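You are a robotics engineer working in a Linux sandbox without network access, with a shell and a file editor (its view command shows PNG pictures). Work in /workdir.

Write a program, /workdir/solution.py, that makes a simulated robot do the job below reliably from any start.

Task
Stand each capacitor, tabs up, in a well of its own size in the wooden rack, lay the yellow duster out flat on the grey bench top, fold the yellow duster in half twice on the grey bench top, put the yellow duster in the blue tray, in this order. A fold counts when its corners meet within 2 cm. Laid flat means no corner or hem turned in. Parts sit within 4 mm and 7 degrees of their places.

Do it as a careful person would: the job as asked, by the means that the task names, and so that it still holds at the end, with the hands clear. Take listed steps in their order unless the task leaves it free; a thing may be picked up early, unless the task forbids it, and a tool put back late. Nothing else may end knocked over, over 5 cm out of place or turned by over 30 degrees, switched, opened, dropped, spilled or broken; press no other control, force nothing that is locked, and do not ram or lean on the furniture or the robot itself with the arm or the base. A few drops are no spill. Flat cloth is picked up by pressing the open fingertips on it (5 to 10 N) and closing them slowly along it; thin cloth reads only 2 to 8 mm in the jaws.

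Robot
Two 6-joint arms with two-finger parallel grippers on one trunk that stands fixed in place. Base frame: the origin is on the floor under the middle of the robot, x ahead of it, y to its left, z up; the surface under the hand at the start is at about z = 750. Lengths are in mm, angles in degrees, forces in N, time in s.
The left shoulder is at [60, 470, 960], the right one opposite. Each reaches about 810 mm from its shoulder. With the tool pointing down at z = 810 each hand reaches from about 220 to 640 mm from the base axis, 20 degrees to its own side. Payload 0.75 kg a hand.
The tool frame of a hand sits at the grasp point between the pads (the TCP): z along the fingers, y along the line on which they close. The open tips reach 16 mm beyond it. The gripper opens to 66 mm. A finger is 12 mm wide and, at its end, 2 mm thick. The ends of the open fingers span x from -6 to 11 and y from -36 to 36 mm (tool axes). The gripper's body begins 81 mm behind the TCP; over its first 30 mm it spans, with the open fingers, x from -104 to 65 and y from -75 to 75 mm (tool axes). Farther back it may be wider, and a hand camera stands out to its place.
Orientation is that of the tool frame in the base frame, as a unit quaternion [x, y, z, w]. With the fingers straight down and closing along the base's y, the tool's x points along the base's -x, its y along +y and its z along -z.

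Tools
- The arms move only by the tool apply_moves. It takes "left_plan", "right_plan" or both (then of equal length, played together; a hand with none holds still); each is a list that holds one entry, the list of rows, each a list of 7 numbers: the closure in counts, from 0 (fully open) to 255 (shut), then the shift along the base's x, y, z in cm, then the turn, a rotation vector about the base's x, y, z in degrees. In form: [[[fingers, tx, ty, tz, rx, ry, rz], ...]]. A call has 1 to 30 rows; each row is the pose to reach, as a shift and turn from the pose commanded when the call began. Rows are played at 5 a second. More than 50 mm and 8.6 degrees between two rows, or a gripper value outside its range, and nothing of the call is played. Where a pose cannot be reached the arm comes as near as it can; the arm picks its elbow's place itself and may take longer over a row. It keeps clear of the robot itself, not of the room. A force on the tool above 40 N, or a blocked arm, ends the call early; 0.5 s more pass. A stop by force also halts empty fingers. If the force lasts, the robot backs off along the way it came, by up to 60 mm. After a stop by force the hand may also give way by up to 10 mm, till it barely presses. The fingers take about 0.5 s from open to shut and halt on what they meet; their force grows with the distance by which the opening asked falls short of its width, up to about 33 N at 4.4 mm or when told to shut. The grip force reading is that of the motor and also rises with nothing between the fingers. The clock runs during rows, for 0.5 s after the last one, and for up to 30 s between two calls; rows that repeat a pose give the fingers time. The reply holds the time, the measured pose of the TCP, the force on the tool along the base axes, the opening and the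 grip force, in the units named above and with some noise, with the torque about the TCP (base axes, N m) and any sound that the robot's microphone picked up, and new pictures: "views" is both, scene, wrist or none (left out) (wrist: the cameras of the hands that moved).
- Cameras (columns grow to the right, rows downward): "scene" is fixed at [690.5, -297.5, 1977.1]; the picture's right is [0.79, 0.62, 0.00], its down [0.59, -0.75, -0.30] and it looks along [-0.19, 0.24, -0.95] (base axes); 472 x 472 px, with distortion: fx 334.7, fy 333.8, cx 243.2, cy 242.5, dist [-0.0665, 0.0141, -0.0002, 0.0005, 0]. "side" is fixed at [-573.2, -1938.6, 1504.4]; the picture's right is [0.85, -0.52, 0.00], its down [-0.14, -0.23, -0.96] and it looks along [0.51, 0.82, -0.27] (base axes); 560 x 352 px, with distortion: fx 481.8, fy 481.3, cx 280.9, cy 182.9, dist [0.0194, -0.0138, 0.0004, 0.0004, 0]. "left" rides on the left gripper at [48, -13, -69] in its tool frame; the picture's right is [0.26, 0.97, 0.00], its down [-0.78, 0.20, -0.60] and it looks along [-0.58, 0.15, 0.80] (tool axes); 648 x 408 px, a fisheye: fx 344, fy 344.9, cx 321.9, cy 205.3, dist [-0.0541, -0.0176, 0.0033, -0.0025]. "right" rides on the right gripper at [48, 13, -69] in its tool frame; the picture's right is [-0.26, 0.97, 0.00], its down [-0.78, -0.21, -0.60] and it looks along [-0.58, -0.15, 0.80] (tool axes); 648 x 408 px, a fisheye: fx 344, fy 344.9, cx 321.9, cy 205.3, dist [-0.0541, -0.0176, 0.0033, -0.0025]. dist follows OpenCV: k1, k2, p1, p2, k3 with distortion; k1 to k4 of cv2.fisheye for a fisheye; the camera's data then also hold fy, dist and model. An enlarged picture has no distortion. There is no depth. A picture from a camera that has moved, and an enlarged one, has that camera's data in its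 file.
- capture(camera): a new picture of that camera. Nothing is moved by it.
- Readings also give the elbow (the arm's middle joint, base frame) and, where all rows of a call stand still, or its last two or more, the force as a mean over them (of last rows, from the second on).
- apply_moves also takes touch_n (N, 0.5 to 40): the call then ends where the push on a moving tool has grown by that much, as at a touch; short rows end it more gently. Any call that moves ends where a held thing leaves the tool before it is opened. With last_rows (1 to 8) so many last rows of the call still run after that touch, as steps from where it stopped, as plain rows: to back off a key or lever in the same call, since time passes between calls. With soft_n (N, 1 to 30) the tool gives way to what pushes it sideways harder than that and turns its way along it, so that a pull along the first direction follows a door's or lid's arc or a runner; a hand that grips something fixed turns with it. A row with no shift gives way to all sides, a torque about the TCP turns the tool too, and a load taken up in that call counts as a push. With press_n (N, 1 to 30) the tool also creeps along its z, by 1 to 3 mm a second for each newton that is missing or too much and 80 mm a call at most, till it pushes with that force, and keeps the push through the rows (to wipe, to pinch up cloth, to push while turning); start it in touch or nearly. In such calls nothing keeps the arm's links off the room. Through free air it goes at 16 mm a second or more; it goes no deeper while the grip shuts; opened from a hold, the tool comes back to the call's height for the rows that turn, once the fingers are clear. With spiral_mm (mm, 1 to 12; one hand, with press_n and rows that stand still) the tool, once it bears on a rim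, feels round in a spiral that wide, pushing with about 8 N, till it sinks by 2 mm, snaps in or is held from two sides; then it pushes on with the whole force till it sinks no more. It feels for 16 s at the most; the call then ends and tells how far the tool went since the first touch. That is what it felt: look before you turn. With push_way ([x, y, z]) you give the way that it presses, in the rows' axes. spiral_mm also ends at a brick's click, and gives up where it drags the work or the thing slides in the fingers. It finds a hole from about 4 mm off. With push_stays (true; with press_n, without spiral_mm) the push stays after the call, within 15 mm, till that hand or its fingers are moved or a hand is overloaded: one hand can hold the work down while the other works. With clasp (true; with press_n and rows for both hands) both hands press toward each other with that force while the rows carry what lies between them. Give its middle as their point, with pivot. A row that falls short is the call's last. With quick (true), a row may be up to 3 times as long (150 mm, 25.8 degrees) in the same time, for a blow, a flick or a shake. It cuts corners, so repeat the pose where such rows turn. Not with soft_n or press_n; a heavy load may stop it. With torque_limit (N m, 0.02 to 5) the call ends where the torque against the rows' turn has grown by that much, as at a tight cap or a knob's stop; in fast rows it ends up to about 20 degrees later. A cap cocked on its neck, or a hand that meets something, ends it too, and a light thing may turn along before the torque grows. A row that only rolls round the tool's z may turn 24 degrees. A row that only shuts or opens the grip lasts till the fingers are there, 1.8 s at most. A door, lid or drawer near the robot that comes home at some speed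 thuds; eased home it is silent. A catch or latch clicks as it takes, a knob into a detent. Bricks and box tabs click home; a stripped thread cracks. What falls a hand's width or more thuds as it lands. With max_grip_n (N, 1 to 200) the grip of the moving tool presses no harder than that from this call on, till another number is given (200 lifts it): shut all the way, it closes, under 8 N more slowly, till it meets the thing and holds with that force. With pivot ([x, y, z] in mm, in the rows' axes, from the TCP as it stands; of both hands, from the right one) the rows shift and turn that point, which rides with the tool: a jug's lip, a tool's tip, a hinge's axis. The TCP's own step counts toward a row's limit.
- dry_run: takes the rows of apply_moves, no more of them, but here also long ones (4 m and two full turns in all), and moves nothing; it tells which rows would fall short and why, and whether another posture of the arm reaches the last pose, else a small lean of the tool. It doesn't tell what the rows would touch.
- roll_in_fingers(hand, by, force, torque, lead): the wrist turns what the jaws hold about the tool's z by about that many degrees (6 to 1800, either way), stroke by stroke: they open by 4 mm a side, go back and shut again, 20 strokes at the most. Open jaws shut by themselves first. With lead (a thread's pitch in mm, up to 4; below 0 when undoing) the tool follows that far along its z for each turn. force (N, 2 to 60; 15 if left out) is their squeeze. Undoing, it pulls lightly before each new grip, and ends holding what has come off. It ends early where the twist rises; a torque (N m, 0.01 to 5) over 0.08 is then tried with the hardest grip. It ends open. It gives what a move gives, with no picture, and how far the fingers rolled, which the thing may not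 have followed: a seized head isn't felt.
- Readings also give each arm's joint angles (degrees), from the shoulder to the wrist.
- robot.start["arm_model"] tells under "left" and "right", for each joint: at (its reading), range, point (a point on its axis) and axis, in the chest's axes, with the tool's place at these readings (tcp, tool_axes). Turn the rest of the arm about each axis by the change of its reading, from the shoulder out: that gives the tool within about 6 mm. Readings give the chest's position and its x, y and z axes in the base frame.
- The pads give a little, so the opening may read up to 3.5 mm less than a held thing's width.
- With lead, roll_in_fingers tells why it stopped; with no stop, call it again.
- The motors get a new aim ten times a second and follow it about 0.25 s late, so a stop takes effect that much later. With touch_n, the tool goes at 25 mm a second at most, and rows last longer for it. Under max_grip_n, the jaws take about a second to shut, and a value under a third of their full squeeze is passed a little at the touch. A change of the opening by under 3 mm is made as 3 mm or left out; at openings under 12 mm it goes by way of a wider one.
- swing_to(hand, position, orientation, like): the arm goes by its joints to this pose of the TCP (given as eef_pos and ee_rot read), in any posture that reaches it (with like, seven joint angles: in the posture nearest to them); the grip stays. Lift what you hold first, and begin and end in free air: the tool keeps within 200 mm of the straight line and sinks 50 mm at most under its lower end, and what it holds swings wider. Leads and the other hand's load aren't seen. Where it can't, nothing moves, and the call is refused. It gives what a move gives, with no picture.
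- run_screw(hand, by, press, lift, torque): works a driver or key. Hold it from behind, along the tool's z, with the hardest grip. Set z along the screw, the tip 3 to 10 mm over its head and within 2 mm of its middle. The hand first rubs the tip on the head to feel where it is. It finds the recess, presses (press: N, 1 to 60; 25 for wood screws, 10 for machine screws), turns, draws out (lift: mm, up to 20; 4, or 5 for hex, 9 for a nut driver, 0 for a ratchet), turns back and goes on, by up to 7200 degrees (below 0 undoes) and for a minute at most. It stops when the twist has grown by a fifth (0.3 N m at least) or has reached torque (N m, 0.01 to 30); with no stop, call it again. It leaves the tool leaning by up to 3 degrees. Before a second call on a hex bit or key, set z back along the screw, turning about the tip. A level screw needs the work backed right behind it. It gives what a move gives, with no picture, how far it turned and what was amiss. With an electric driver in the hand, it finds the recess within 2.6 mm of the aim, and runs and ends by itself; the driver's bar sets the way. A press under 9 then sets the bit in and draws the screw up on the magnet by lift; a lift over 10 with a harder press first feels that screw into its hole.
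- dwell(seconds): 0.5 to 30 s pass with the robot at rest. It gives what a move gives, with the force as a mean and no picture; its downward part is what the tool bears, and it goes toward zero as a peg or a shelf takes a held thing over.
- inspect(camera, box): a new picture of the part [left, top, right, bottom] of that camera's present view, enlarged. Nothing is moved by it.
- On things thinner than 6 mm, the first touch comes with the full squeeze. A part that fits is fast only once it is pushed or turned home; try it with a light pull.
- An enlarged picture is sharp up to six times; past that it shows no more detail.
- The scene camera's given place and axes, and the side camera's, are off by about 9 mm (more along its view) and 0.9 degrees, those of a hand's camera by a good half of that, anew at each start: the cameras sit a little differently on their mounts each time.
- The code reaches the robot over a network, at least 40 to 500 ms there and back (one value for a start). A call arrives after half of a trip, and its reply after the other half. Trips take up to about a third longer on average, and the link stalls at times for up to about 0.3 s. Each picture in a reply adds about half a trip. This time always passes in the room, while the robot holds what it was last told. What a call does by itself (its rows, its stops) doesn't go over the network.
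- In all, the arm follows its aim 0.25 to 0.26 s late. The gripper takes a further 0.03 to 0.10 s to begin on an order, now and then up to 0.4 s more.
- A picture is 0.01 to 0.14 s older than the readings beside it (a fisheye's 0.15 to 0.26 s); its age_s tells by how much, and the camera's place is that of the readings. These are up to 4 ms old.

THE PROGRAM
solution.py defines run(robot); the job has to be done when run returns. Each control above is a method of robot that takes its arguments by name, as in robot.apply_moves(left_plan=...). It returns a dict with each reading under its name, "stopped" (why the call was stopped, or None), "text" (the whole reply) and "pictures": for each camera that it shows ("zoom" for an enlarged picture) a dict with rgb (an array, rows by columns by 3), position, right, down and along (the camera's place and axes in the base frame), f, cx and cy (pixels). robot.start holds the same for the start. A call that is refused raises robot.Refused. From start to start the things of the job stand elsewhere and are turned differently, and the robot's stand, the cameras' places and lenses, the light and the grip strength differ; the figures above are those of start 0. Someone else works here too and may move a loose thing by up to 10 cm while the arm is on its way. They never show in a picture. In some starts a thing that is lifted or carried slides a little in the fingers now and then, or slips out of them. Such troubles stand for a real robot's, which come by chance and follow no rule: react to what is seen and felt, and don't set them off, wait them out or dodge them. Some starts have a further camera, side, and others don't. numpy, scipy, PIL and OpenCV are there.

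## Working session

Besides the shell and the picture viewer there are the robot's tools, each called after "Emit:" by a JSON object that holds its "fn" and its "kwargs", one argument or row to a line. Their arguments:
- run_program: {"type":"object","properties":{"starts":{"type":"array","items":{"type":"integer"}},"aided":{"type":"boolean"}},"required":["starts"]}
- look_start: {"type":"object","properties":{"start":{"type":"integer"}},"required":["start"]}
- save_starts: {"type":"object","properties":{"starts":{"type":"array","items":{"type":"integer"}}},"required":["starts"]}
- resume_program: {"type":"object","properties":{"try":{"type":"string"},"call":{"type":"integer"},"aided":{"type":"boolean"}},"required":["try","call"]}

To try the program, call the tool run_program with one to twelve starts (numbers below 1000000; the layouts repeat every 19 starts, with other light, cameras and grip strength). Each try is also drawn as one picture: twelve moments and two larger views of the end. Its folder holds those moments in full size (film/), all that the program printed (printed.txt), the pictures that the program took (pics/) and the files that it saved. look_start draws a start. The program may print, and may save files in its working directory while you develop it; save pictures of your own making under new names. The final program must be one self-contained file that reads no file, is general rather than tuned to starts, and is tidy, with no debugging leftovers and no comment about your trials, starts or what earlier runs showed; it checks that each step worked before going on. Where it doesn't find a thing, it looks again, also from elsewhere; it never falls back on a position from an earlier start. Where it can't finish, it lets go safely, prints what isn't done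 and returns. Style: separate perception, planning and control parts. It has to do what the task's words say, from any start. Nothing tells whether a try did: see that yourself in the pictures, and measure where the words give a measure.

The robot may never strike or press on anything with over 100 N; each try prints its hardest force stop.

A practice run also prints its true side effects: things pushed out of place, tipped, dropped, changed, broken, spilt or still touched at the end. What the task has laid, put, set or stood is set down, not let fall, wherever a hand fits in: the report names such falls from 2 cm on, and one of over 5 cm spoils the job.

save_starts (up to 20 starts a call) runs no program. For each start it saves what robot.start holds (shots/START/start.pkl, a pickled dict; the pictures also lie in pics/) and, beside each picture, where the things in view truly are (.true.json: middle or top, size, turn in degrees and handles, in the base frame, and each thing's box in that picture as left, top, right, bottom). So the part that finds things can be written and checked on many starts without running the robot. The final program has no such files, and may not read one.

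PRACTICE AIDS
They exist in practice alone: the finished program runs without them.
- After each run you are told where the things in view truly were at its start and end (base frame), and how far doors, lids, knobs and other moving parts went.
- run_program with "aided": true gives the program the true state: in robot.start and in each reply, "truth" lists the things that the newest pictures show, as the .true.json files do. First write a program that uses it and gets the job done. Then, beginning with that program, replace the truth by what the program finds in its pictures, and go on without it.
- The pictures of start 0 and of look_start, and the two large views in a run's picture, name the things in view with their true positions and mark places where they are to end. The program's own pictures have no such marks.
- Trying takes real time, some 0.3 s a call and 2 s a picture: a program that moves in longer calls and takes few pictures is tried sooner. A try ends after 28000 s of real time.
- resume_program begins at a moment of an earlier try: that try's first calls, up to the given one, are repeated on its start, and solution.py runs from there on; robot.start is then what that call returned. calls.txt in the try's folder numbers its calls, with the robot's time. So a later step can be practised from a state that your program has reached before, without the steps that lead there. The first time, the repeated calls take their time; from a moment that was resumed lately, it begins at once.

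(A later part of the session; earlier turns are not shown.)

```bash
cd /workdir && cat src/a_head.py src/b_geometry.py
```

```text
"""Rack the capacitors, lay the duster out flat, fold it twice and put it in the tray.

Parts of this file: geometry, perception, calibration, planning, control, and the job itself.
Lengths are in mm. Angles are in radians unless a name or a comment says degrees. Poses are 4 x 4 matrices.
"""
import copy
import itertools
from dataclasses import dataclass, field

import cv2
import numpy as np
from scipy.ndimage import map_coordinates
from scipy.optimize import least_squares
from scipy.spatial.transform import Rotation

BENCH_Z = 750.0
BENCH_SIZE = np.array([680.0, 1040.0])
WALL_GAP = 15.0                              # between the bench's left edge and the wall
RACK_SIZE = np.array([230.0, 130.0, 28.0])
RACK_TOP_Z = BENCH_Z + RACK_SIZE[2]
LABEL_SIZE, LABEL_Y = (26.0, 9.0), -55.6     # the coloured mark before each pair of wells
WELL_DEPTH = 20.0
WELL_PLAY = 0.3                              # a well's radius less that of its capacitor
TRAY_SIZE = np.array([280.0, 230.0, 30.0])
TRAY_FLOOR_Z = BENCH_Z + 4.0
CARD_SIZE = np.array([193.0, 420.0, 265.0])  # the instruction card, which stands like a tent
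CARD_RIDGE = 135.0                           # behind its front foot
DUSTER_SIZE = np.array([380.0, 280.0])
CHECK, STRIPE = 47.0, 8.0                    # the duster's pattern: each check has a stripe along two of its sides
CLOTH_Z = BENCH_Z + 1.5
TAB_HEIGHT = 9.0
TIP_REACH = 16.0                             # of the fingertips beyond the TCP
FULL_OPENING = 66.0
PAD = np.array([2.0, 0.0, 8.0])              # where the fingers bear on a rigid thing, in the tool frame
TIP = np.array([2.0, 0.0, TIP_REACH])        # between the fingers' ends, in the tool frame
UP = np.array([0.0, 0.0, 1.0])


@dataclass(frozen=True)
class Kind:
    """A size of capacitor, and the place of its two wells along the rack."""
    name: str
    radius: float
    height: float
    lid: float                               # radius of the dark disc that bears the tabs
    well_x: float


KINDS = (Kind('blue', 12.5, 55.0, 10.2, -87.5), Kind('white', 15.0, 62.0, 12.7, -33.5),
         Kind('silver', 17.5, 70.0, 15.2, 24.5), Kind('black', 20.0, 76.7, 20.0, 86.5))
WELLS = tuple((kind, np.array([kind.well_x, y, 0.0])) for kind in KINDS for y in (35.5, -22.5))


class Trouble(Exception):
    """A step could not be done."""


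# ======================================================================================================
# Geometry
# ======================================================================================================

def unit(vector):
    vector = np.asarray(vector, float)
    return vector / (np.linalg.norm(vector, axis=-1, keepdims=True) + 1e-12)


def turn(rotation_vector):
    return cv2.Rodrigues(np.asarray(rotation_vector, float))[0]


def turn_vector(matrix):
    return Rotation.from_matrix(matrix).as_rotvec()


def nearest_turn(matrix):
    u, _, vt = np.linalg.svd(np.asarray(matrix, float))
    return u @ vt


def make_pose(position=(0, 0, 0), axes=np.eye(3)):
    pose = np.eye(4)
    pose[:3, :3], pose[:3, 3] = axes, position
    return pose


def small_pose(change):
    """The pose of a shift (mm) and a rotation vector (degrees)."""
    return make_pose(change[:3], turn(np.radians(change[3:6])))


def pose_change(pose):
    return np.r_[pose[:3, 3], np.degrees(turn_vector(pose[:3, :3]))]


def level_pose(x, y, z, yaw):
    return make_pose((x, y, z), turn((0, 0, yaw)))


def yaw_of(pose):
    return np.arctan2(pose[1, 0], pose[0, 0])


def inverse(pose):
    return make_pose(-pose[:3, :3].T @ pose[:3, 3], pose[:3, :3].T)


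def carry(pose, points):
    return np.asarray(points, float) @ pose[:3, :3].T + pose[:3, 3]


def shifted(pose, shift):
    return make_pose(pose[:3, 3] + shift, pose[:3, :3])


def lifted(pose, height):
    return shifted(pose, height * UP)


def blend(first, second, share):
    swing = turn_vector(second[:3, :3] @ first[:3, :3].T)
    return make_pose(first[:3, 3] + share * (second[:3, 3] - first[:3, 3]), turn(share * swing) @ first[:3, :3])


def tool_axes(yaw=0.0, lean=0.0, roll=0.0):
    """Fingers down with the camera facing `yaw`, the tips swung forward by `lean` and to the left by `roll` (degrees)."""
    yaw, lean, roll = np.radians([yaw, lean, roll])
    return turn((0, 0, yaw)) @ turn((0, -lean, 0)) @ turn((roll, 0, 0)) @ np.diag([-1.0, 1.0, -1.0])


def heading(angle):
    return np.stack([np.cos(angle), np.sin(angle), np.zeros_like(angle)], -1)


def bearing(vector):
    return np.arctan2(vector[1], vector[0])


def wrapped(angle, period=2 * np.pi):
    return (angle + period / 2) % period - period / 2


def at_height(points, z):
    points = np.asarray(points, float)
    return np.concatenate([points[..., :2], np.broadcast_to(z, points.shape[:-1])[..., None]], -1)


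def flat_distance(first, second):
    return np.linalg.norm(np.asarray(first)[..., :2] - np.asarray(second)[..., :2], axis=-1)


def box_corners(size):
    """The four corners of a rectangle about the origin, anticlockwise."""
    return np.array([[1, 1, 0], [-1, 1, 0], [-1, -1, 0], [1, -1, 0]]) * np.r_[size[:2], 0] / 2


def outside(gaps):
    """Signed distance from a solid, given the distances past each of its perpendicular faces."""
    return np.linalg.norm(np.maximum(gaps, 0), axis=-1) + np.minimum(gaps.max(-1), 0)


class View:
    """A picture and the camera that took it; `pose` has the picture's right, down and along as its axes."""

    def __init__(self, picture):
        self.rgb = np.asarray(picture['rgb'], np.float32)
        axes = nearest_turn(np.array([picture['right'], picture['down'], picture['along']]).T)
        self.pose = make_pose(picture['position'], axes)
        self.focal = np.array([picture['f'], picture.get('fy', picture['f'])])
        self.centre = np.array([picture['cx'], picture['cy']])
        self.model = picture.get('model')
        self.dist = np.asarray(picture.get('dist', ()), float)
        self.size = np.array(self.rgb.shape[1::-1])

    @property
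    def position(self):
        return self.pose[:3, 3]

    def placed(self, pose):
        view = copy.copy(self)
        view.pose = pose
        return view

    def _distort(self, local):
        k = self.dist
        if self.model == 'fisheye':
            radius = np.hypot(local[..., 0], local[..., 1]) + 1e-9
            angle = np.arctan2(radius, local[..., 2])
            a2 = np.minimum(angle, 1.25) ** 2
            return local[..., :2] * (angle * (1 + a2 * (k[0] + a2 * (k[1] + a2 * (k[2] + a2 * k[3])))) / radius)[..., None]
        flat = local[..., :2] / np.maximum(local[..., 2:], 1e-3)
        if self.model is None:
            return flat
        x, y = flat[..., 0], flat[..., 1]
        r2 = np.minimum(x * x + y * y, 2.0)
        gain = 1 + r2 * (k[0] + r2 * (k[1] + r2 * k[4]))
        return np.stack([x * gain + 2 * k[2] * x * y + k[3] * (r2 + 2 * x * x),
                         y * gain + k[2] * (r2 + 2 * y * y) + 2 * k[3] * x * y], -1)

    def project(self, points):
        local = (np.asarray(points, float) - self.position) @ self.pose[:3, :3]
        return self._distort(local) * self.focal + self.centre

    def rays(self, pixels):
        wanted = (np.asarray(pixels, float) - self.centre) / self.focal
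        guess = wanted.copy()
        for _ in range(12):
            if self.model == 'fisheye':
                angle = np.linalg.norm(guess, axis=-1, keepdims=True) + 1e-9
                local = np.concatenate([guess / angle * np.sin(angle), np.cos(angle)], -1)
            else:
                local = at_height(guess, 1.0)
            guess = guess + wanted - self._distort(local)
        return unit(local) @ self.pose[:3, :3].T

    def on_level(self, pixels, z):
        rays = self.rays(pixels)
        return self.position + rays * ((z - self.position[2]) / np.minimum(rays[..., 2], -1e-3))[..., None]

    def shows(self, points, margin=2):
        pixels = self.project(points)
        return np.all((pixels >= margin) & (pixels <= self.size - 1 - margin), -1)

    def sample(self, points, image=None):
        """The image's values at a two-dimensional array of points; zero outside of the picture."""
        pixels = np.clip(self.project(points), -9, 9999).astype(np.float32)
        image = self.rgb if image is None else np.asarray(image, np.float32)
        return cv2.remap(image, pixels[..., 0], pixels[..., 1], cv2.INTER_LINEAR)

    def covered_by(self, points):
        """Mask of the picture's part within the outline of these points."""
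        mask = np.zeros(self.rgb.shape[:2], np.uint8)
        pixels = np.clip(self.project(points), -5000, 5000).reshape(-1, 2)
        cv2.fillConvexPoly(mask, cv2.convexHull(np.round(pixels).astype(np.int32)), 1)
        return mask > 0

    def box_round(self, points, least=40):
        """A square part of the picture that holds these points, as far as it can."""
        pixels = np.clip(self.project(points).reshape(-1, 2), 0, self.size)
        half = np.clip(np.ptp(pixels, axis=0).max() / 2, least, self.size.min() / 2 - 1)
        middle = np.clip((pixels.min(0) + pixels.max(0)) / 2, half, self.size - half)
        return [int(value) for value in np.r_[middle - half, middle + half]]


class Grid:
    """A level raster of points; columns run along its own x and rows along its own y."""

    def __init__(self, pose, size, step):
        self.pose, self.step = pose, step
        self.half = np.round(np.asarray(size[:2], float) / 2 / step)
        x, y = np.meshgrid(*(np.arange(-half, half + 1) * step for half in self.half))
        self.local = np.stack([x, y, np.zeros_like(x)], -1)
        self.points = carry(pose, self.local)

    def point(self, cells):
        return carry(self.pose, at_height((np.asarray(cells, float) - self.half) * self.step, 0.0))

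    def cell(self, points):
        return carry(inverse(self.pose), points)[..., :2] / self.step + self.half


class Chain:
    """The six moving joints of an arm, as the robot describes them."""
    JOINTS = [0, 1, 3, 4, 5, 6]

    def __init__(self, model, chest):
        self.zero = np.radians(np.array(model['at'])[self.JOINTS])
        self.limits = np.radians(np.array(model['range'])[self.JOINTS])
        self.points = np.array(model['point'])[self.JOINTS] + chest
        self.axes = unit(np.array(model['axis'])[self.JOINTS])
        self.tool = make_pose(np.array(model['tcp']) + chest, nearest_turn(np.array(model['tool_axes']).T))
        self.shoulder = self.points[1]

    def forward(self, joints):
        """The tool's pose, the Jacobian and a point on each joint's axis."""
        pose, axes, points = np.eye(4), np.empty((6, 3)), np.empty((6, 3))
        for i in range(6):
            axes[i], points[i] = pose[:3, :3] @ self.axes[i], carry(pose, self.points[i])
            swing = turn(self.axes[i] * (joints[i] - self.zero[i]))
            pose = pose @ make_pose(self.points[i] - swing @ self.points[i], swing)
        pose = pose @ self.tool
        return pose, np.vstack([np.cross(axes, pose[:3, 3] - points).T, axes.T]), points

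    def pose(self, joints):
        return self.forward(joints)[0]

    def weight_torques(self, joints):
        """Roughly what each joint bears of the arm's own weight (N m)."""
        _, jacobian, points = self.forward(joints)
        links = ((1, 1.3, (points[1] + points[2]) / 2), (2, 1.2, (points[2] + points[4]) / 2),
                 (3, 0.6, points[4]), (4, 1.0, points[5]))
        torques = np.zeros(6)
        for last, mass, middle in links:
            moments = np.cross((middle - points[:last + 1]) / 1000, -9.81 * mass * UP)
            torques[:last + 1] += np.sum(moments * jacobian[3:, :last + 1].T, 1)
        return torques

    def backward(self, pose, seed):
        """The joints near `seed` that give this pose, or None."""
        joints = np.array(seed, float)
        for _ in range(40):
            reached, jacobian, _ = self.forward(joints)
            miss = np.r_[pose[:3, 3] - reached[:3, 3], 200 * turn_vector(pose[:3, :3] @ reached[:3, :3].T)]
            if np.abs(miss).max() < 0.02:
                return joints
            jacobian[3:] *= 200
            step = np.linalg.solve(jacobian.T @ jacobian + 4 * np.eye(6), jacobian.T @ miss)
            joints += step * min(1.0, 0.4 / np.abs(step).max())
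        return None

    def direct(self, pose):
        """The joints for this pose with the elbow up and the wrist bent down, or None; limits aren't checked."""
        wrist = carry(pose @ inverse(self.tool), self.points[4])
        upper, fore = self.points[2] - self.shoulder, self.points[4] - self.points[2]
        lengths = np.linalg.norm(upper), np.linalg.norm(fore), np.linalg.norm(wrist - self.shoulder)
        if not 60 < lengths[2] < lengths[0] + lengths[1] - 1:
            return None

        def slopes(a, b, reach):
            rise = np.arcsin(reach[2] / np.linalg.norm(reach))
            c = np.linalg.norm(reach)
            return rise + np.arccos((a * a + c * c - b * b) / (2 * a * c)), np.arccos((a * a + b * b - c * c) / (2 * a * b))

        was, now = self.points[4] - self.shoulder, wrist - self.shoulder
        (raised_was, bend_was), (raised, bend) = slopes(*lengths[:2], was), slopes(*lengths[:2], now)
        joints = self.zero.copy()
        joints[:3] += [wrapped(bearing(now) - bearing(was)) * self.axes[0, 2], raised_was - raised, bend_was - bend]
        joints[3:] = 0.0
        straight, jacobian, _ = self.forward(joints)
        roll, pitch, spin = jacobian[3:, 3:].T
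        frame = np.array([roll, pitch, np.cross(roll, pitch)]).T
        wanted = nearest_turn(frame.T @ pose[:3, :3] @ straight[:3, :3].T @ frame)
        bent = np.arccos(np.clip(wanted[0, 0], -1, 1))
        joints[3:] = (np.arctan2(wanted[1, 0], -wanted[2, 0]), bent,
                      np.arctan2(wanted[0, 1], wanted[0, 2]) * np.sign(roll @ spin))
        return self.backward(pose, joints)

    def margin(self, joints):
        """How far the nearest joint is from its limit."""
        return min(np.min(joints - self.limits[:, 0]), np.min(self.limits[:, 1] - joints))
```

```bash
cd /workdir && cat src/g_planning.py src/h_control.py
```

```text
# ======================================================================================================
# Planning: what is in the way, and poses that keep clear of it
# ======================================================================================================

STAND_FRONT, STAND_TOP_Z = 178.0, 832.0      # the robot's own stand


def box_surface(low, high, spacing):
    axes = [np.linspace(a, b, int((b - a) / spacing) + 2) for a, b in zip(low, high)]
    points = np.stack(np.meshgrid(*axes), -1).reshape(-1, 3)
    return points[np.any(np.isclose(points, low) | np.isclose(points, high), 1)]


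def finger_points(opening):
    """Points on the two fingers, in the tool frame."""
    depth, across, face, side = (part.ravel() for part in np.meshgrid(
        [16, 8, 0, -10, -20, -32, -45, -60], np.linspace(-1, 1, 5), [0, 1], [-1, 1]))
    width, thickness = np.interp(depth, (-45, 16), (23, 7)), np.interp(depth, (-45, 16), (18, 3))
    return np.stack([2 + across * width, side * (opening / 2 + face * thickness), depth], 1)


HAND_BODY = np.vstack([box_surface(low, high, 18) for low, high in (
    ((-26, -76, -110), (26, 76, -64)), ((28, -34, -100), (68, 34, -55)),
    ((-116, -25, -140), (-60, 25, -84)), ((-42, -42, -225), (42, 42, -110)))])


def hand_points(opening):
    return np.vstack([finger_points(opening), HAND_BODY])


def distance_to_block(points, top, size):
    """From a block that stands on the bench; `top` is the pose of the middle of its upper face."""
    local = carry(inverse(top), points)
    return outside(np.c_[np.abs(local[:, :2]) - size[:2] / 2, local[:, 2]])


@dataclass
class Room:
    """What is known of the things on the bench."""
    bench: np.ndarray = None
    card: np.ndarray = None
    tray: np.ndarray = None
    rack: np.ndarray = None
    capacitors: list = field(default_factory=list)

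    @property
    def wall(self):
        return self.bench[1, 3] + BENCH_SIZE[1] / 2 + WALL_GAP

    def well_floor(self, well):
        return carry(self.rack, WELLS[well][1]) - WELL_DEPTH * UP

    def free_wells(self, kind):
        taken = [each.well for each in self.capacitors]
        return [well for well, (size, _) in enumerate(WELLS) if size == kind and well not in taken]

    def loose_capacitors(self):
        return [each for each in self.capacitors if each.well is None]

    def place_rack(self, pose):
        self.rack = pose
        for each in self.capacitors:
            if each.well is not None:
                each.pose = make_pose(self.well_floor(each.well))

    def open_bench(self, points):
        """Which points lie on the bench, but not under the rack or the card."""
        return (within(carry(inverse(self.bench), points), BENCH_SIZE, 5) & (self.furniture_gaps(points) > WALL_GAP - 5)
                & ~within(carry(inverse(self.rack), points), RACK_SIZE, 5))

    def furniture_gaps(self, points):
        """Each point's distance from the wall, the robot's stand and the instruction card."""
        gaps = np.minimum(self.wall - points[:, 1], outside(np.c_[points[:, 0] - STAND_FRONT, points[:, 2] - STAND_TOP_Z]))
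        if self.card is not None:
            local = carry(inverse(self.card), points)
            front = local @ unit((-CARD_SIZE[2], 0, CARD_RIDGE))
            gaps = np.minimum(gaps, outside(np.c_[front, np.abs(local[:, 1]) - CARD_SIZE[1] / 2]))
        return gaps

    def thing_gaps(self, points, spared=()):
        """Each point's distance from the rack, the tray and the capacitors, but for those `spared`."""
        gaps = [distance_to_block(points, getattr(self, name), size)
                for name, size in (('rack', RACK_SIZE), ('tray', TRAY_SIZE))
                if getattr(self, name) is not None and not any(name is other for other in spared)]
        gaps += [each.distances(points) for each in self.capacitors if not any(each is other for other in spared)]
        return np.min(gaps + [np.full(len(points), np.inf)], 0)

    def clearance(self, pose, opening=FULL_OPENING, spared=()):
        """How near a hand comes to anything; the furniture's place is less sure, so it counts as nearer."""
        points = carry(pose, hand_points(opening))
        return min(self.furniture_gaps(points).min() - 8, self.thing_gaps(points, spared).min(),
                   carry(pose, HAND_BODY)[:, 2].min() - BENCH_Z)


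def ease_of(model, pose):
    """How many degrees the arm is from a limit, from full stretch or from a straight wrist at this pose."""
    joints = model.joints_for(pose)
    if joints is None:
        return -1.0
    return float(np.degrees(min(model.chain.margin(joints), joints[2] - np.radians(12), joints[4] - np.radians(6))))


def viewing_pose(model, target, axes, distance, ahead=14.0):
    """The pose from which the hand's camera sees `target` so many degrees ahead of the fingers' direction."""
    way = np.array([-np.sin(np.radians(ahead)), 0.0, np.cos(np.radians(ahead))])
    return make_pose(target - axes @ (model.seat[:3, 3] * (1, 0, 1) + distance * way), axes)


# Yaw, lean, roll, the camera's distance, and how far ahead of the fingers the rack appears.
SURVEY_STAGES = (
    ('left', ((-25, -3, 0, 420, 42), (0, -5, 0, 420, 42), (30, -3, 0, 420, 42), (65, 10, 0, 390, 38))),
    ('left', ((35, 25, 10, 290, 14), (30, 5, -22, 270, 14), (0, 3, 0, 270, 14), (-30, 5, 18, 270, 14), (-15, 28, 0, 290, 14),
              (5, 12, 0, 290, 30))),
    ('right', ((65, 25, 0, 470, 30), (85, 10, 0, 480, 42), (45, 22, 22, 480, 36), (70, 32, -20, 560, 34),
               (100, 22, 15, 600, 44), (60, 18, 25, 640, 48), (80, 38, 0, 600, 28), (78, 12, -12, 700, 52))))
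SURVEY_FLOOR_Z = 895.0


def survey_poses(room, model, ways):
    """Varied poses from which a hand's camera sees the rack."""
    poses = []
    for yaw, lean, roll, distance, ahead in ways:
        for more in itertools.product((0, 40, 80, 120), (0, 10, 20), (0, 20)):
            pose = viewing_pose(model, room.rack[:3, 3], tool_axes(yaw + more[2], lean + more[1], roll), distance + more[0], ahead)
            pose = lifted(pose, max(0.0, SURVEY_FLOOR_Z - pose[2, 3]))
            if ease_of(model, pose) > 8 and room.clearance(pose) > 30:
                poses.append(pose)
                break
    return poses


def resting_pose(side):
    return make_pose((260, 500, 1040) if side == 'left' else (280, -440, 1020), tool_axes())


def arm_solids(model, joints):
    """Point sets whose hulls hold the arm."""
    _, _, (_, shoulder, elbow, _, wrist, _) = model.chain.forward(joints)
    ball = 42 * unit(box_surface((-1, -1, -1), (1, 1, 1), 1.5))
    tool = model.tool(joints)
    return [np.vstack([shoulder + ball, elbow + ball]), np.vstack([elbow + ball, wrist + ball]),
            carry(tool, HAND_BODY), carry(tool, finger_points(FULL_OPENING))]


def hidden_by_fingers(view, tool, opening):
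    """Mask of what the hand's own fingers, and the lens's rim, hide in its camera's picture."""
    pixels = np.stack(np.meshgrid(*map(np.arange, view.size)), -1)
    hidden = np.linalg.norm(pixels - view.centre, axis=-1) > (318 if view.model == 'fisheye' else np.inf)
    for side in (-1, 1):
        outline_of_finger = [(x, side * (opening / 2 + y), z) for z, xs, ys in ((17.5, (-5, 9), (-0.5, 4)), (-50, (-23, 27), (4, 34)))
                             for x in xs for y in ys]
        hidden |= view.covered_by(carry(tool, outline_of_finger))
    return hidden


GRIP_DEPTH = 14.0                            # of the pads, below a capacitor's lid
GRIP_ROOM, RELEASE_ROOM = 14.0, 8.0          # by how much the fingers open wider than a capacitor


def upright_hold(kind, lean):
    """The pose in the tool frame of an upright capacitor that is taken with this lean."""
    axes = tool_axes(0, lean)
    return inverse(make_pose((kind.height - GRIP_DEPTH) * UP - axes @ PAD, axes))


def hand_for(held, foot, yaw):
    """The hand's pose that stands a held capacitor on `foot`."""
    return level_pose(*foot, np.radians(yaw)) @ inverse(held)


def best_yaw(room, model, capacitor, held, foot, room_to_open):
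    """The merit and the yaw of the best way to come down on `foot` with this hold; the yaw is None if there is no way."""
    best, opening = (-np.inf, None), 2 * capacitor.kind.radius + room_to_open
    natural = np.degrees(bearing(foot - model.chain.shoulder)) / 2
    for yaw in sorted(np.arange(-120.0, 121.0, 10.0), key=lambda yaw: abs(yaw - natural)):
        pose, detour = hand_for(held, foot, yaw), 0.06 * abs(yaw - natural)
        if 9.0 - detour <= best[0]:
            break
        gap = min(room.clearance(lifted(pose, height), opening, (capacitor,)) for height in (0, 20, 45))
        if gap > 1.5:
            ease = min(ease_of(model, lifted(pose, height)) for height in (-5, 110))
            merit = min(gap, 9.0) - detour - 0.3 * max(0.0, 20 - ease)
            if ease > 4 and merit > best[0]:
                best = (merit, yaw)
    return best


def plan_transfer(room, model, capacitor, well):
    """Merit, lean and yaw for taking a capacitor such that it can be stood in this well; None if there is no way."""
    plans = []
    for lean in (0.0, 10.0, 20.0, 28.0, 36.0):
        held = upright_hold(capacitor.kind, lean)
        first, yaw = best_yaw(room, model, capacitor, held, capacitor.foot, GRIP_ROOM)
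        second, _ = best_yaw(room, model, capacitor, held, room.well_floor(well), RELEASE_ROOM)
        if np.isfinite(first + second):
            plans.append((first + second - 0.1 * lean, lean, yaw))
            if plans[-1][0] > 14:
                break
    return max(plans, default=None)


def next_transfer(room, model):
    """The capacitor to take next, its well, and the lean and yaw of the grip; those near the rack go first."""
    best = None
    for capacitor in sorted(room.loose_capacitors(), key=lambda each: flat_distance(each.foot, room.rack[:3, 3])):
        for well in room.free_wells(capacitor.kind):
            plan = plan_transfer(room, model, capacitor, well) if capacitor.upright else None
            if plan is not None:
                if best is None or plan[0] > best[0]:
                    best = (plan[0], capacitor, well, *plan[1:])
                break
        if best is not None and best[0] > 11:
            break
    return None if best is None else best[1:]


def free_spots(room, capacitor, near):
    """Places on the bench where a capacitor can stand with room round it, the nearest first."""
    front = room.bench[0, 3] - BENCH_SIZE[0] / 2
    spots = at_height(np.array(list(itertools.product(np.arange(front + 45, 560, 20), np.arange(280, room.wall - 90, 20)))), BENCH_Z)
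    spots = spots[np.minimum(room.thing_gaps(spots + 20 * UP, (capacitor,)), room.furniture_gaps(spots)) > capacitor.kind.radius + 25]
    return spots[np.argsort(flat_distance(spots, near))]


def scouting_poses(room, model, shift):
    """Poses from which the left hand's camera sees its half of the bench, and the rack from several sides."""
    poses, front = [], room.bench[0, 3] - BENCH_SIZE[0] / 2
    places = [((front + 25, room.wall - back), 0, -10) for back in (490, 330, 170)]
    places += [(room.rack[:2, 3] + offset, yaw, 0) for offset, yaw in (((-60, 90), -10), ((20, -10), 0), ((-70, -110), 15))]
    for place, yaw, lean in places:
        for back, more in ((0, 0), (40, 5), (80, 10), (120, 20), (170, 30)):
            x, y = np.asarray(place) + shift[:2] - (back, 0)
            pose = make_pose((max(x, 250), min(y, room.wall - 130), 985.0), tool_axes(yaw, lean + more))
            if ease_of(model, pose) > 8 and room.clearance(pose) > 25:
                poses.append(pose)
                break
    return poses


def least_gap(room, start, end, points, spared):
    """How near these points of the tool frame come to anything on the straight way between two poses."""
    count = int(np.linalg.norm(end[:3, 3] - start[:3, 3]) / 15) + 5
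    swept = np.vstack([carry(blend(start, end, share), points) for share in np.linspace(0, 1, count)])
    return min(room.thing_gaps(swept, spared).min(), room.furniture_gaps(swept).min() + 6)


def route_over(room, start, end, points, spared=(), floor=0.0):
    """Poses that lead up from `start`, across as low as is safe but not under `floor`, and down to `end`."""
    for height in max(min(start[2, 3], end[2, 3]), floor) + np.arange(0.0, 200.0, 12.0):
        first, second = (lifted(pose, max(0.0, height - pose[2, 3])) for pose in (start, end))
        if least_gap(room, first, second, points, spared) > 14:
            break
    return [first, second, end]


# ======================================================================================================
# Control
# ======================================================================================================

ROW_TIME, MOST_ROWS = 0.2, 30
ROW_SHIFT, ROW_TURN = 48.0, np.radians(8.3)
STIFFNESS = np.array([43.0, 265.0, 227.0, 10.0, 37.0, 10.4])  # of the joints, in N m per radian


class Friction:
    """Learns how far from its aim each joint comes to rest: it sags under its load and drags against its motion."""

    def __init__(self):
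        # For each joint, in degrees: offset, sag per N m, drag, drag per N m.
        self.terms = np.array([[0, 0, 0.12, 0], [0, 0.11, 0.2, 0.075], [0, 0.05, 0.15, 0.06]] + [[0, 0, 0.25, 0]] * 3)
        self.spread = np.tile(np.diag(np.array([0.15, 0.04, 0.1, 0.02]) ** 2), (6, 1, 1))

    @staticmethod
    def _factors(torques, ways):
        return np.stack([np.ones(6), torques, -ways, -ways * np.abs(torques)], 1)

    def lag(self, torques, ways):
        return np.radians(np.sum(self._factors(torques, ways) * self.terms, 1))

    def learn(self, torques, ways, lag, travel):
        """Takes in the lag of those joints that came to rest after moving."""
        misses = np.degrees(lag - self.lag(torques, ways))
        for i, factors in enumerate(self._factors(torques, ways)):
            if abs(ways[i]) > 0.9 and abs(misses[i]) < 1.5:
                self.spread[i] += np.diag([1.0, 0, 0.3, 0]) * (0.02 + 0.002 * min(np.degrees(travel), 30)) ** 2
                gain = self.spread[i] @ factors / (factors @ self.spread[i] @ factors + 0.06 ** 2)
                self.terms[i] += gain * misses[i]
                self.terms[i, 2:] = np.maximum(self.terms[i, 2:], 0.0)
                self.spread[i] -= np.outer(gain, factors @ self.spread[i])

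    def expect_new_load(self):
        self.spread[:, 0, 0] += np.array([0, 0.3, 0.2, 0.1, 0.2, 0]) ** 2


class Arm:
    """What is known of one arm: its readings, the pose that it was last told, and its grip."""

    def __init__(self, side, start):
        self.side = side
        self.model, self.friction = ArmModel(side, start), Friction()
        self.frame = View(start['pictures'][side])
        self.bench_colour = bench_colour(self.frame)
        self.command = None
        self.closure = 0.0
        self.read(start)

    def read(self, reply):
        joints = np.radians(np.array(reply[self.side + '_joint angles'])[Chain.JOINTS])
        pose, jacobian, _ = self.model.chain.forward(joints)
        miss, shifts = reply[self.side + '_eef_pos'] - pose[:3, 3], jacobian[:3]
        self.joints = joints + shifts.T @ np.linalg.solve(shifts @ shifts.T + 150 ** 2 * np.eye(3), miss)
        self.opening = reply[self.side + '_gripper_width']
        self.grip_force = reply[self.side + '_gripper_force']

    @property
    def pose(self):
        return self.model.tool(self.joints)

    @property
    def position(self):
        return self.pose[:3, 3]

    def joints_along(self, poses):
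        track, joints = [], self.joints
        for pose in poses:
            joints = self.model.joints_for(pose, joints)
            if joints is None or self.model.chain.margin(joints) < np.radians(1):
                raise Trouble(f'the {self.side} arm does not reach {np.round(pose[:3, 3])}')
            track.append(joints)
        return np.array(track)

    def aims_along(self, track):
        """Joint aims that make up for sag and drag, and the way in which each joint moves last."""
        aims, ways, former = [], np.zeros(6), self.joints
        for joints in track:
            step = joints - former
            ways = np.where(np.abs(step) > np.radians(0.015), np.sign(step), ways)
            former = np.where(np.abs(step) > np.radians(0.015), joints, former)
            aims.append(joints - self.friction.lag(self.model.chain.weight_torques(joints), ways))
        return aims, ways

    def resting_aim(self, joints):
        """The aim under which the joints stay where they are without creeping."""
        return joints - self.friction.lag(self.model.chain.weight_torques(joints), np.zeros(6))

    def pressing_aim(self, joints, force):
        """The aim under which the fingertips, held up at these joints, press down with this force."""
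        pose, jacobian, _ = self.model.chain.forward(joints)
        torques = -force * (jacobian[:3].T + np.cross(jacobian[3:].T, pose[:3, :3] @ TIP)) @ UP / 1000
        lag = self.friction.lag(self.model.chain.weight_torques(joints), np.clip(torques / 0.3, -1, 1))
        return joints + torques / STIFFNESS - lag

    def row(self, command, closure):
        swing = turn_vector(command[:3, :3] @ self.command[:3, :3].T)
        return [float(value) for value in np.r_[closure, (command[:3, 3] - self.command[:3, 3]) / 10, np.degrees(swing)]]


def closure_for(opening):
    return float(np.clip(255 * (1 - opening / FULL_OPENING), 0, 255))


def separation(first, second):
    """Distance and angle between two poses."""
    return np.linalg.norm(first[:3, 3] - second[:3, 3]), np.linalg.norm(turn_vector(first[:3, :3] @ second[:3, :3].T))


def timed_rows(routes, speed, spin):
    """The poses, row by row, along routes of equally many poses, played together with a gentle start and end."""
    legs = np.array([[separation(a, b) for a, b in zip(route, route[1:])] for route in routes]).max(0)
    ends = np.r_[0, np.cumsum(np.maximum(legs[:, 0] / speed, np.degrees(legs[:, 1]) / spin) + 1e-6)]
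    count = int(np.ceil(ends[-1] / ROW_TIME + (0.9 if ends[-1] > 0.05 else 0)))
    paces = np.minimum(1.0, np.minimum(np.arange(1, count + 1), np.arange(count, 0, -1)) / 2)
    marks = np.interp(np.cumsum(paces) / paces.sum() * ends[-1], ends, np.arange(len(ends)))
    spots = [(min(int(mark), len(legs) - 1), mark - min(int(mark), len(legs) - 1)) for mark in marks]
    return [[blend(route[leg], route[leg + 1], share) for leg, share in spots] for route in routes]


def within_row_limits(starts, commands):
    """The rows of commands for several arms, with more put in wherever a step would be too long."""
    rows, former = [], starts
    for row in zip(*commands):
        steps = np.array([separation(a, b) for a, b in zip(former, row)]) / (ROW_SHIFT, ROW_TURN)
        parts = int(steps.max()) + 1
        rows += [[blend(a, b, (i + 1) / parts) for a, b in zip(former, row)] for i in range(parts)]
        former = row
    return rows


class Rig:
    """The robot's two arms and its cameras. Poses are true ones, as far as the arms' models know."""

    def __init__(self, robot):
        self.robot = robot
        self.left, self.right = self.arms = tuple(Arm(side, robot.start) for side in ('left', 'right'))
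        scene = View(robot.start['pictures']['scene'])
        self.scene_pose, self.scene_given, self.scene_colour = scene.pose, scene.pose, bench_colour(scene)
        self.scene_frame = scene

    def _call(self, control, **arguments):
        reply = getattr(self.robot, control)(**arguments)
        if 'left_joint angles' in reply:
            for arm in self.arms:
                arm.read(reply)
        return reply

    def _swing(self, arm, joints):
        command = arm.model.chain.pose(arm.resting_aim(joints))
        reply = self._call('swing_to', hand=arm.side, position=command[:3, 3].tolist(),
                           orientation=Rotation.from_matrix(command[:3, :3]).as_quat().tolist(),
                           like=np.insert(np.degrees(joints), 2, 0.0).tolist())
        arm.command = None if reply['stopped'] else command

    def know_command(self, arm):
        """Rows count from the pose last told, which a stop or a press changes; a swing on the spot sets it anew."""
        for _ in range(3):
            if arm.command is None:
                self._swing(arm, arm.joints)
        if arm.command is None:
            raise Trouble(f'the {arm.side} arm is held up')

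    def _play(self, arms, rows, closures=None, **options):
        """Plays rows of commands; gives the last reply."""
        calls = -(-len(rows) // MOST_ROWS)
        for part in np.array_split(np.arange(len(rows)), calls):
            plans = {arm.side + '_plan': [[arm.row(rows[k][i], arm.closure if closures is None else closures[k][i])
                                           for k in part]] for i, arm in enumerate(arms)}
            reply = self._call('apply_moves', **plans, **options)
            for i, arm in enumerate(arms):
                arm.command = None if reply['stopped'] else rows[part[-1]][i]
            if reply['stopped']:
                break
        return reply

    def move(self, routes, speed=160.0, spin=36.0, free=True):
        """Takes each arm through its list of poses; with `free` nothing is to hold the hands back."""
        arms = list(routes)
        for arm in arms:
            self.know_command(arm)
        timed = timed_rows([[arm.pose] + list(routes[arm]) for arm in arms], speed, spin)
        tracks = [arm.joints_along(poses) for arm, poses in zip(arms, timed)]
        plans = [arm.aims_along(track) for arm, track in zip(arms, tracks)]
        commands = [[arm.model.chain.pose(aim) for aim in aims + [aims[-1], arm.resting_aim(track[-1])]]
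                    for arm, track, (aims, _) in zip(arms, tracks, plans)]
        before = [arm.joints for arm in arms]
        reply = self._play(arms, within_row_limits([arm.command for arm in arms], commands))
        if reply['stopped']:
            raise Trouble(reply['stopped'])
        for arm, track, (aims, ways), was in zip(arms, tracks, plans, before):
            if np.abs(arm.joints - track[-1]).max() > np.radians(1.4 if free else 4.0):
                arm.command = None                # the robot has changed the order, to keep clear of itself
            elif free:
                moved = np.abs(arm.joints - was) > np.radians(0.08)
                arm.friction.learn(arm.model.chain.weight_torques(arm.joints), ways * moved,
                                   arm.joints - aims[-1], np.abs(track[-1] - was).max())

    def go(self, arm, *poses, **manner):
        self.move({arm: poses}, **manner)

    def settle(self, arm, pose, tolerance=0.5, tries=4):
        """Corrects the hand's pose till it is within `tolerance` mm."""
        for _ in range(tries):
            distance, angle = separation(arm.pose, pose)
            if distance + 60 * angle < tolerance:
                return
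            self.go(arm, pose, speed=60)

    def press(self, routes, forces, openings=None):
        """Takes the fingertips through these poses, one to a row, pressing down with this force, or with a force each.

        `openings` holds the grips' opening for each row.
        """
        arms = list(routes)
        for arm in arms:
            self.know_command(arm)
        commands = [[arm.model.chain.pose(arm.pressing_aim(joints, force)) for joints in arm.joints_along(routes[arm])]
                    for arm, force in zip(arms, np.broadcast_to(forces, len(arms)))]
        rows = within_row_limits([arm.command for arm in arms], commands)
        closures = [[arm.closure for arm in arms]] * len(rows)
        if openings is not None:
            closures[-len(openings):] = [[closure_for(opening)] * len(arms) for opening in openings]
        for arm, closure in zip(arms, closures[-1]):
            arm.closure = closure
        return self._play(arms, rows, closures)

    def grip(self, openings, rows=1, **options):
        """Sets the openings of the hands, which stand still, over so many rows."""
        arms = list(openings)
        for arm in arms:
            self.know_command(arm)
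        closures = np.linspace([arm.closure for arm in arms], [closure_for(openings[arm]) for arm in arms], rows + 1)[1:]
        for arm, closure in zip(arms, closures[-1]):
            arm.closure = closure
        self._play(arms, [[arm.command for arm in arms]] * rows, closures, **options)

    def look(self, arm, points=None):
        """A picture from a hand's camera, enlarged round `points` if they are given."""
        if points is None:
            view = View(self._call('capture', camera=arm.side)['pictures'][arm.side])
            arm.bench_colour = bench_colour(view, arm.bench_colour)
            arm.joints = arm.model.joints_behind(view, arm.joints)
            pose = arm.pose @ arm.model.seat
        else:
            box = arm.frame.placed(arm.pose @ arm.model.seat).box_round(points)
            view = View(self._call('inspect', camera=arm.side, box=box)['pictures']['zoom'])
            arm.bench_colour = bench_colour(view, arm.bench_colour)
            pose = arm.pose @ arm.model.seat @ inverse(arm.model.chain.pose(arm.joints) @ arm.model.mount) @ view.pose
        view.rgb *= GREY / arm.bench_colour
        return view.placed(pose)

    def overview(self, points=None):
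        """A picture from the scene camera, enlarged round `points` if they are given."""
        if points is None:
            view = View(self._call('capture', camera='scene')['pictures']['scene'])
        else:
            box = self.scene_frame.placed(self.scene_pose).box_round(points)
            view = View(self._call('inspect', camera='scene', box=box)['pictures']['zoom'])
        self.scene_colour = bench_colour(view, self.scene_colour)
        view.rgb *= GREY / self.scene_colour
        return view.placed(self.scene_pose @ inverse(self.scene_given) @ view.pose)
```

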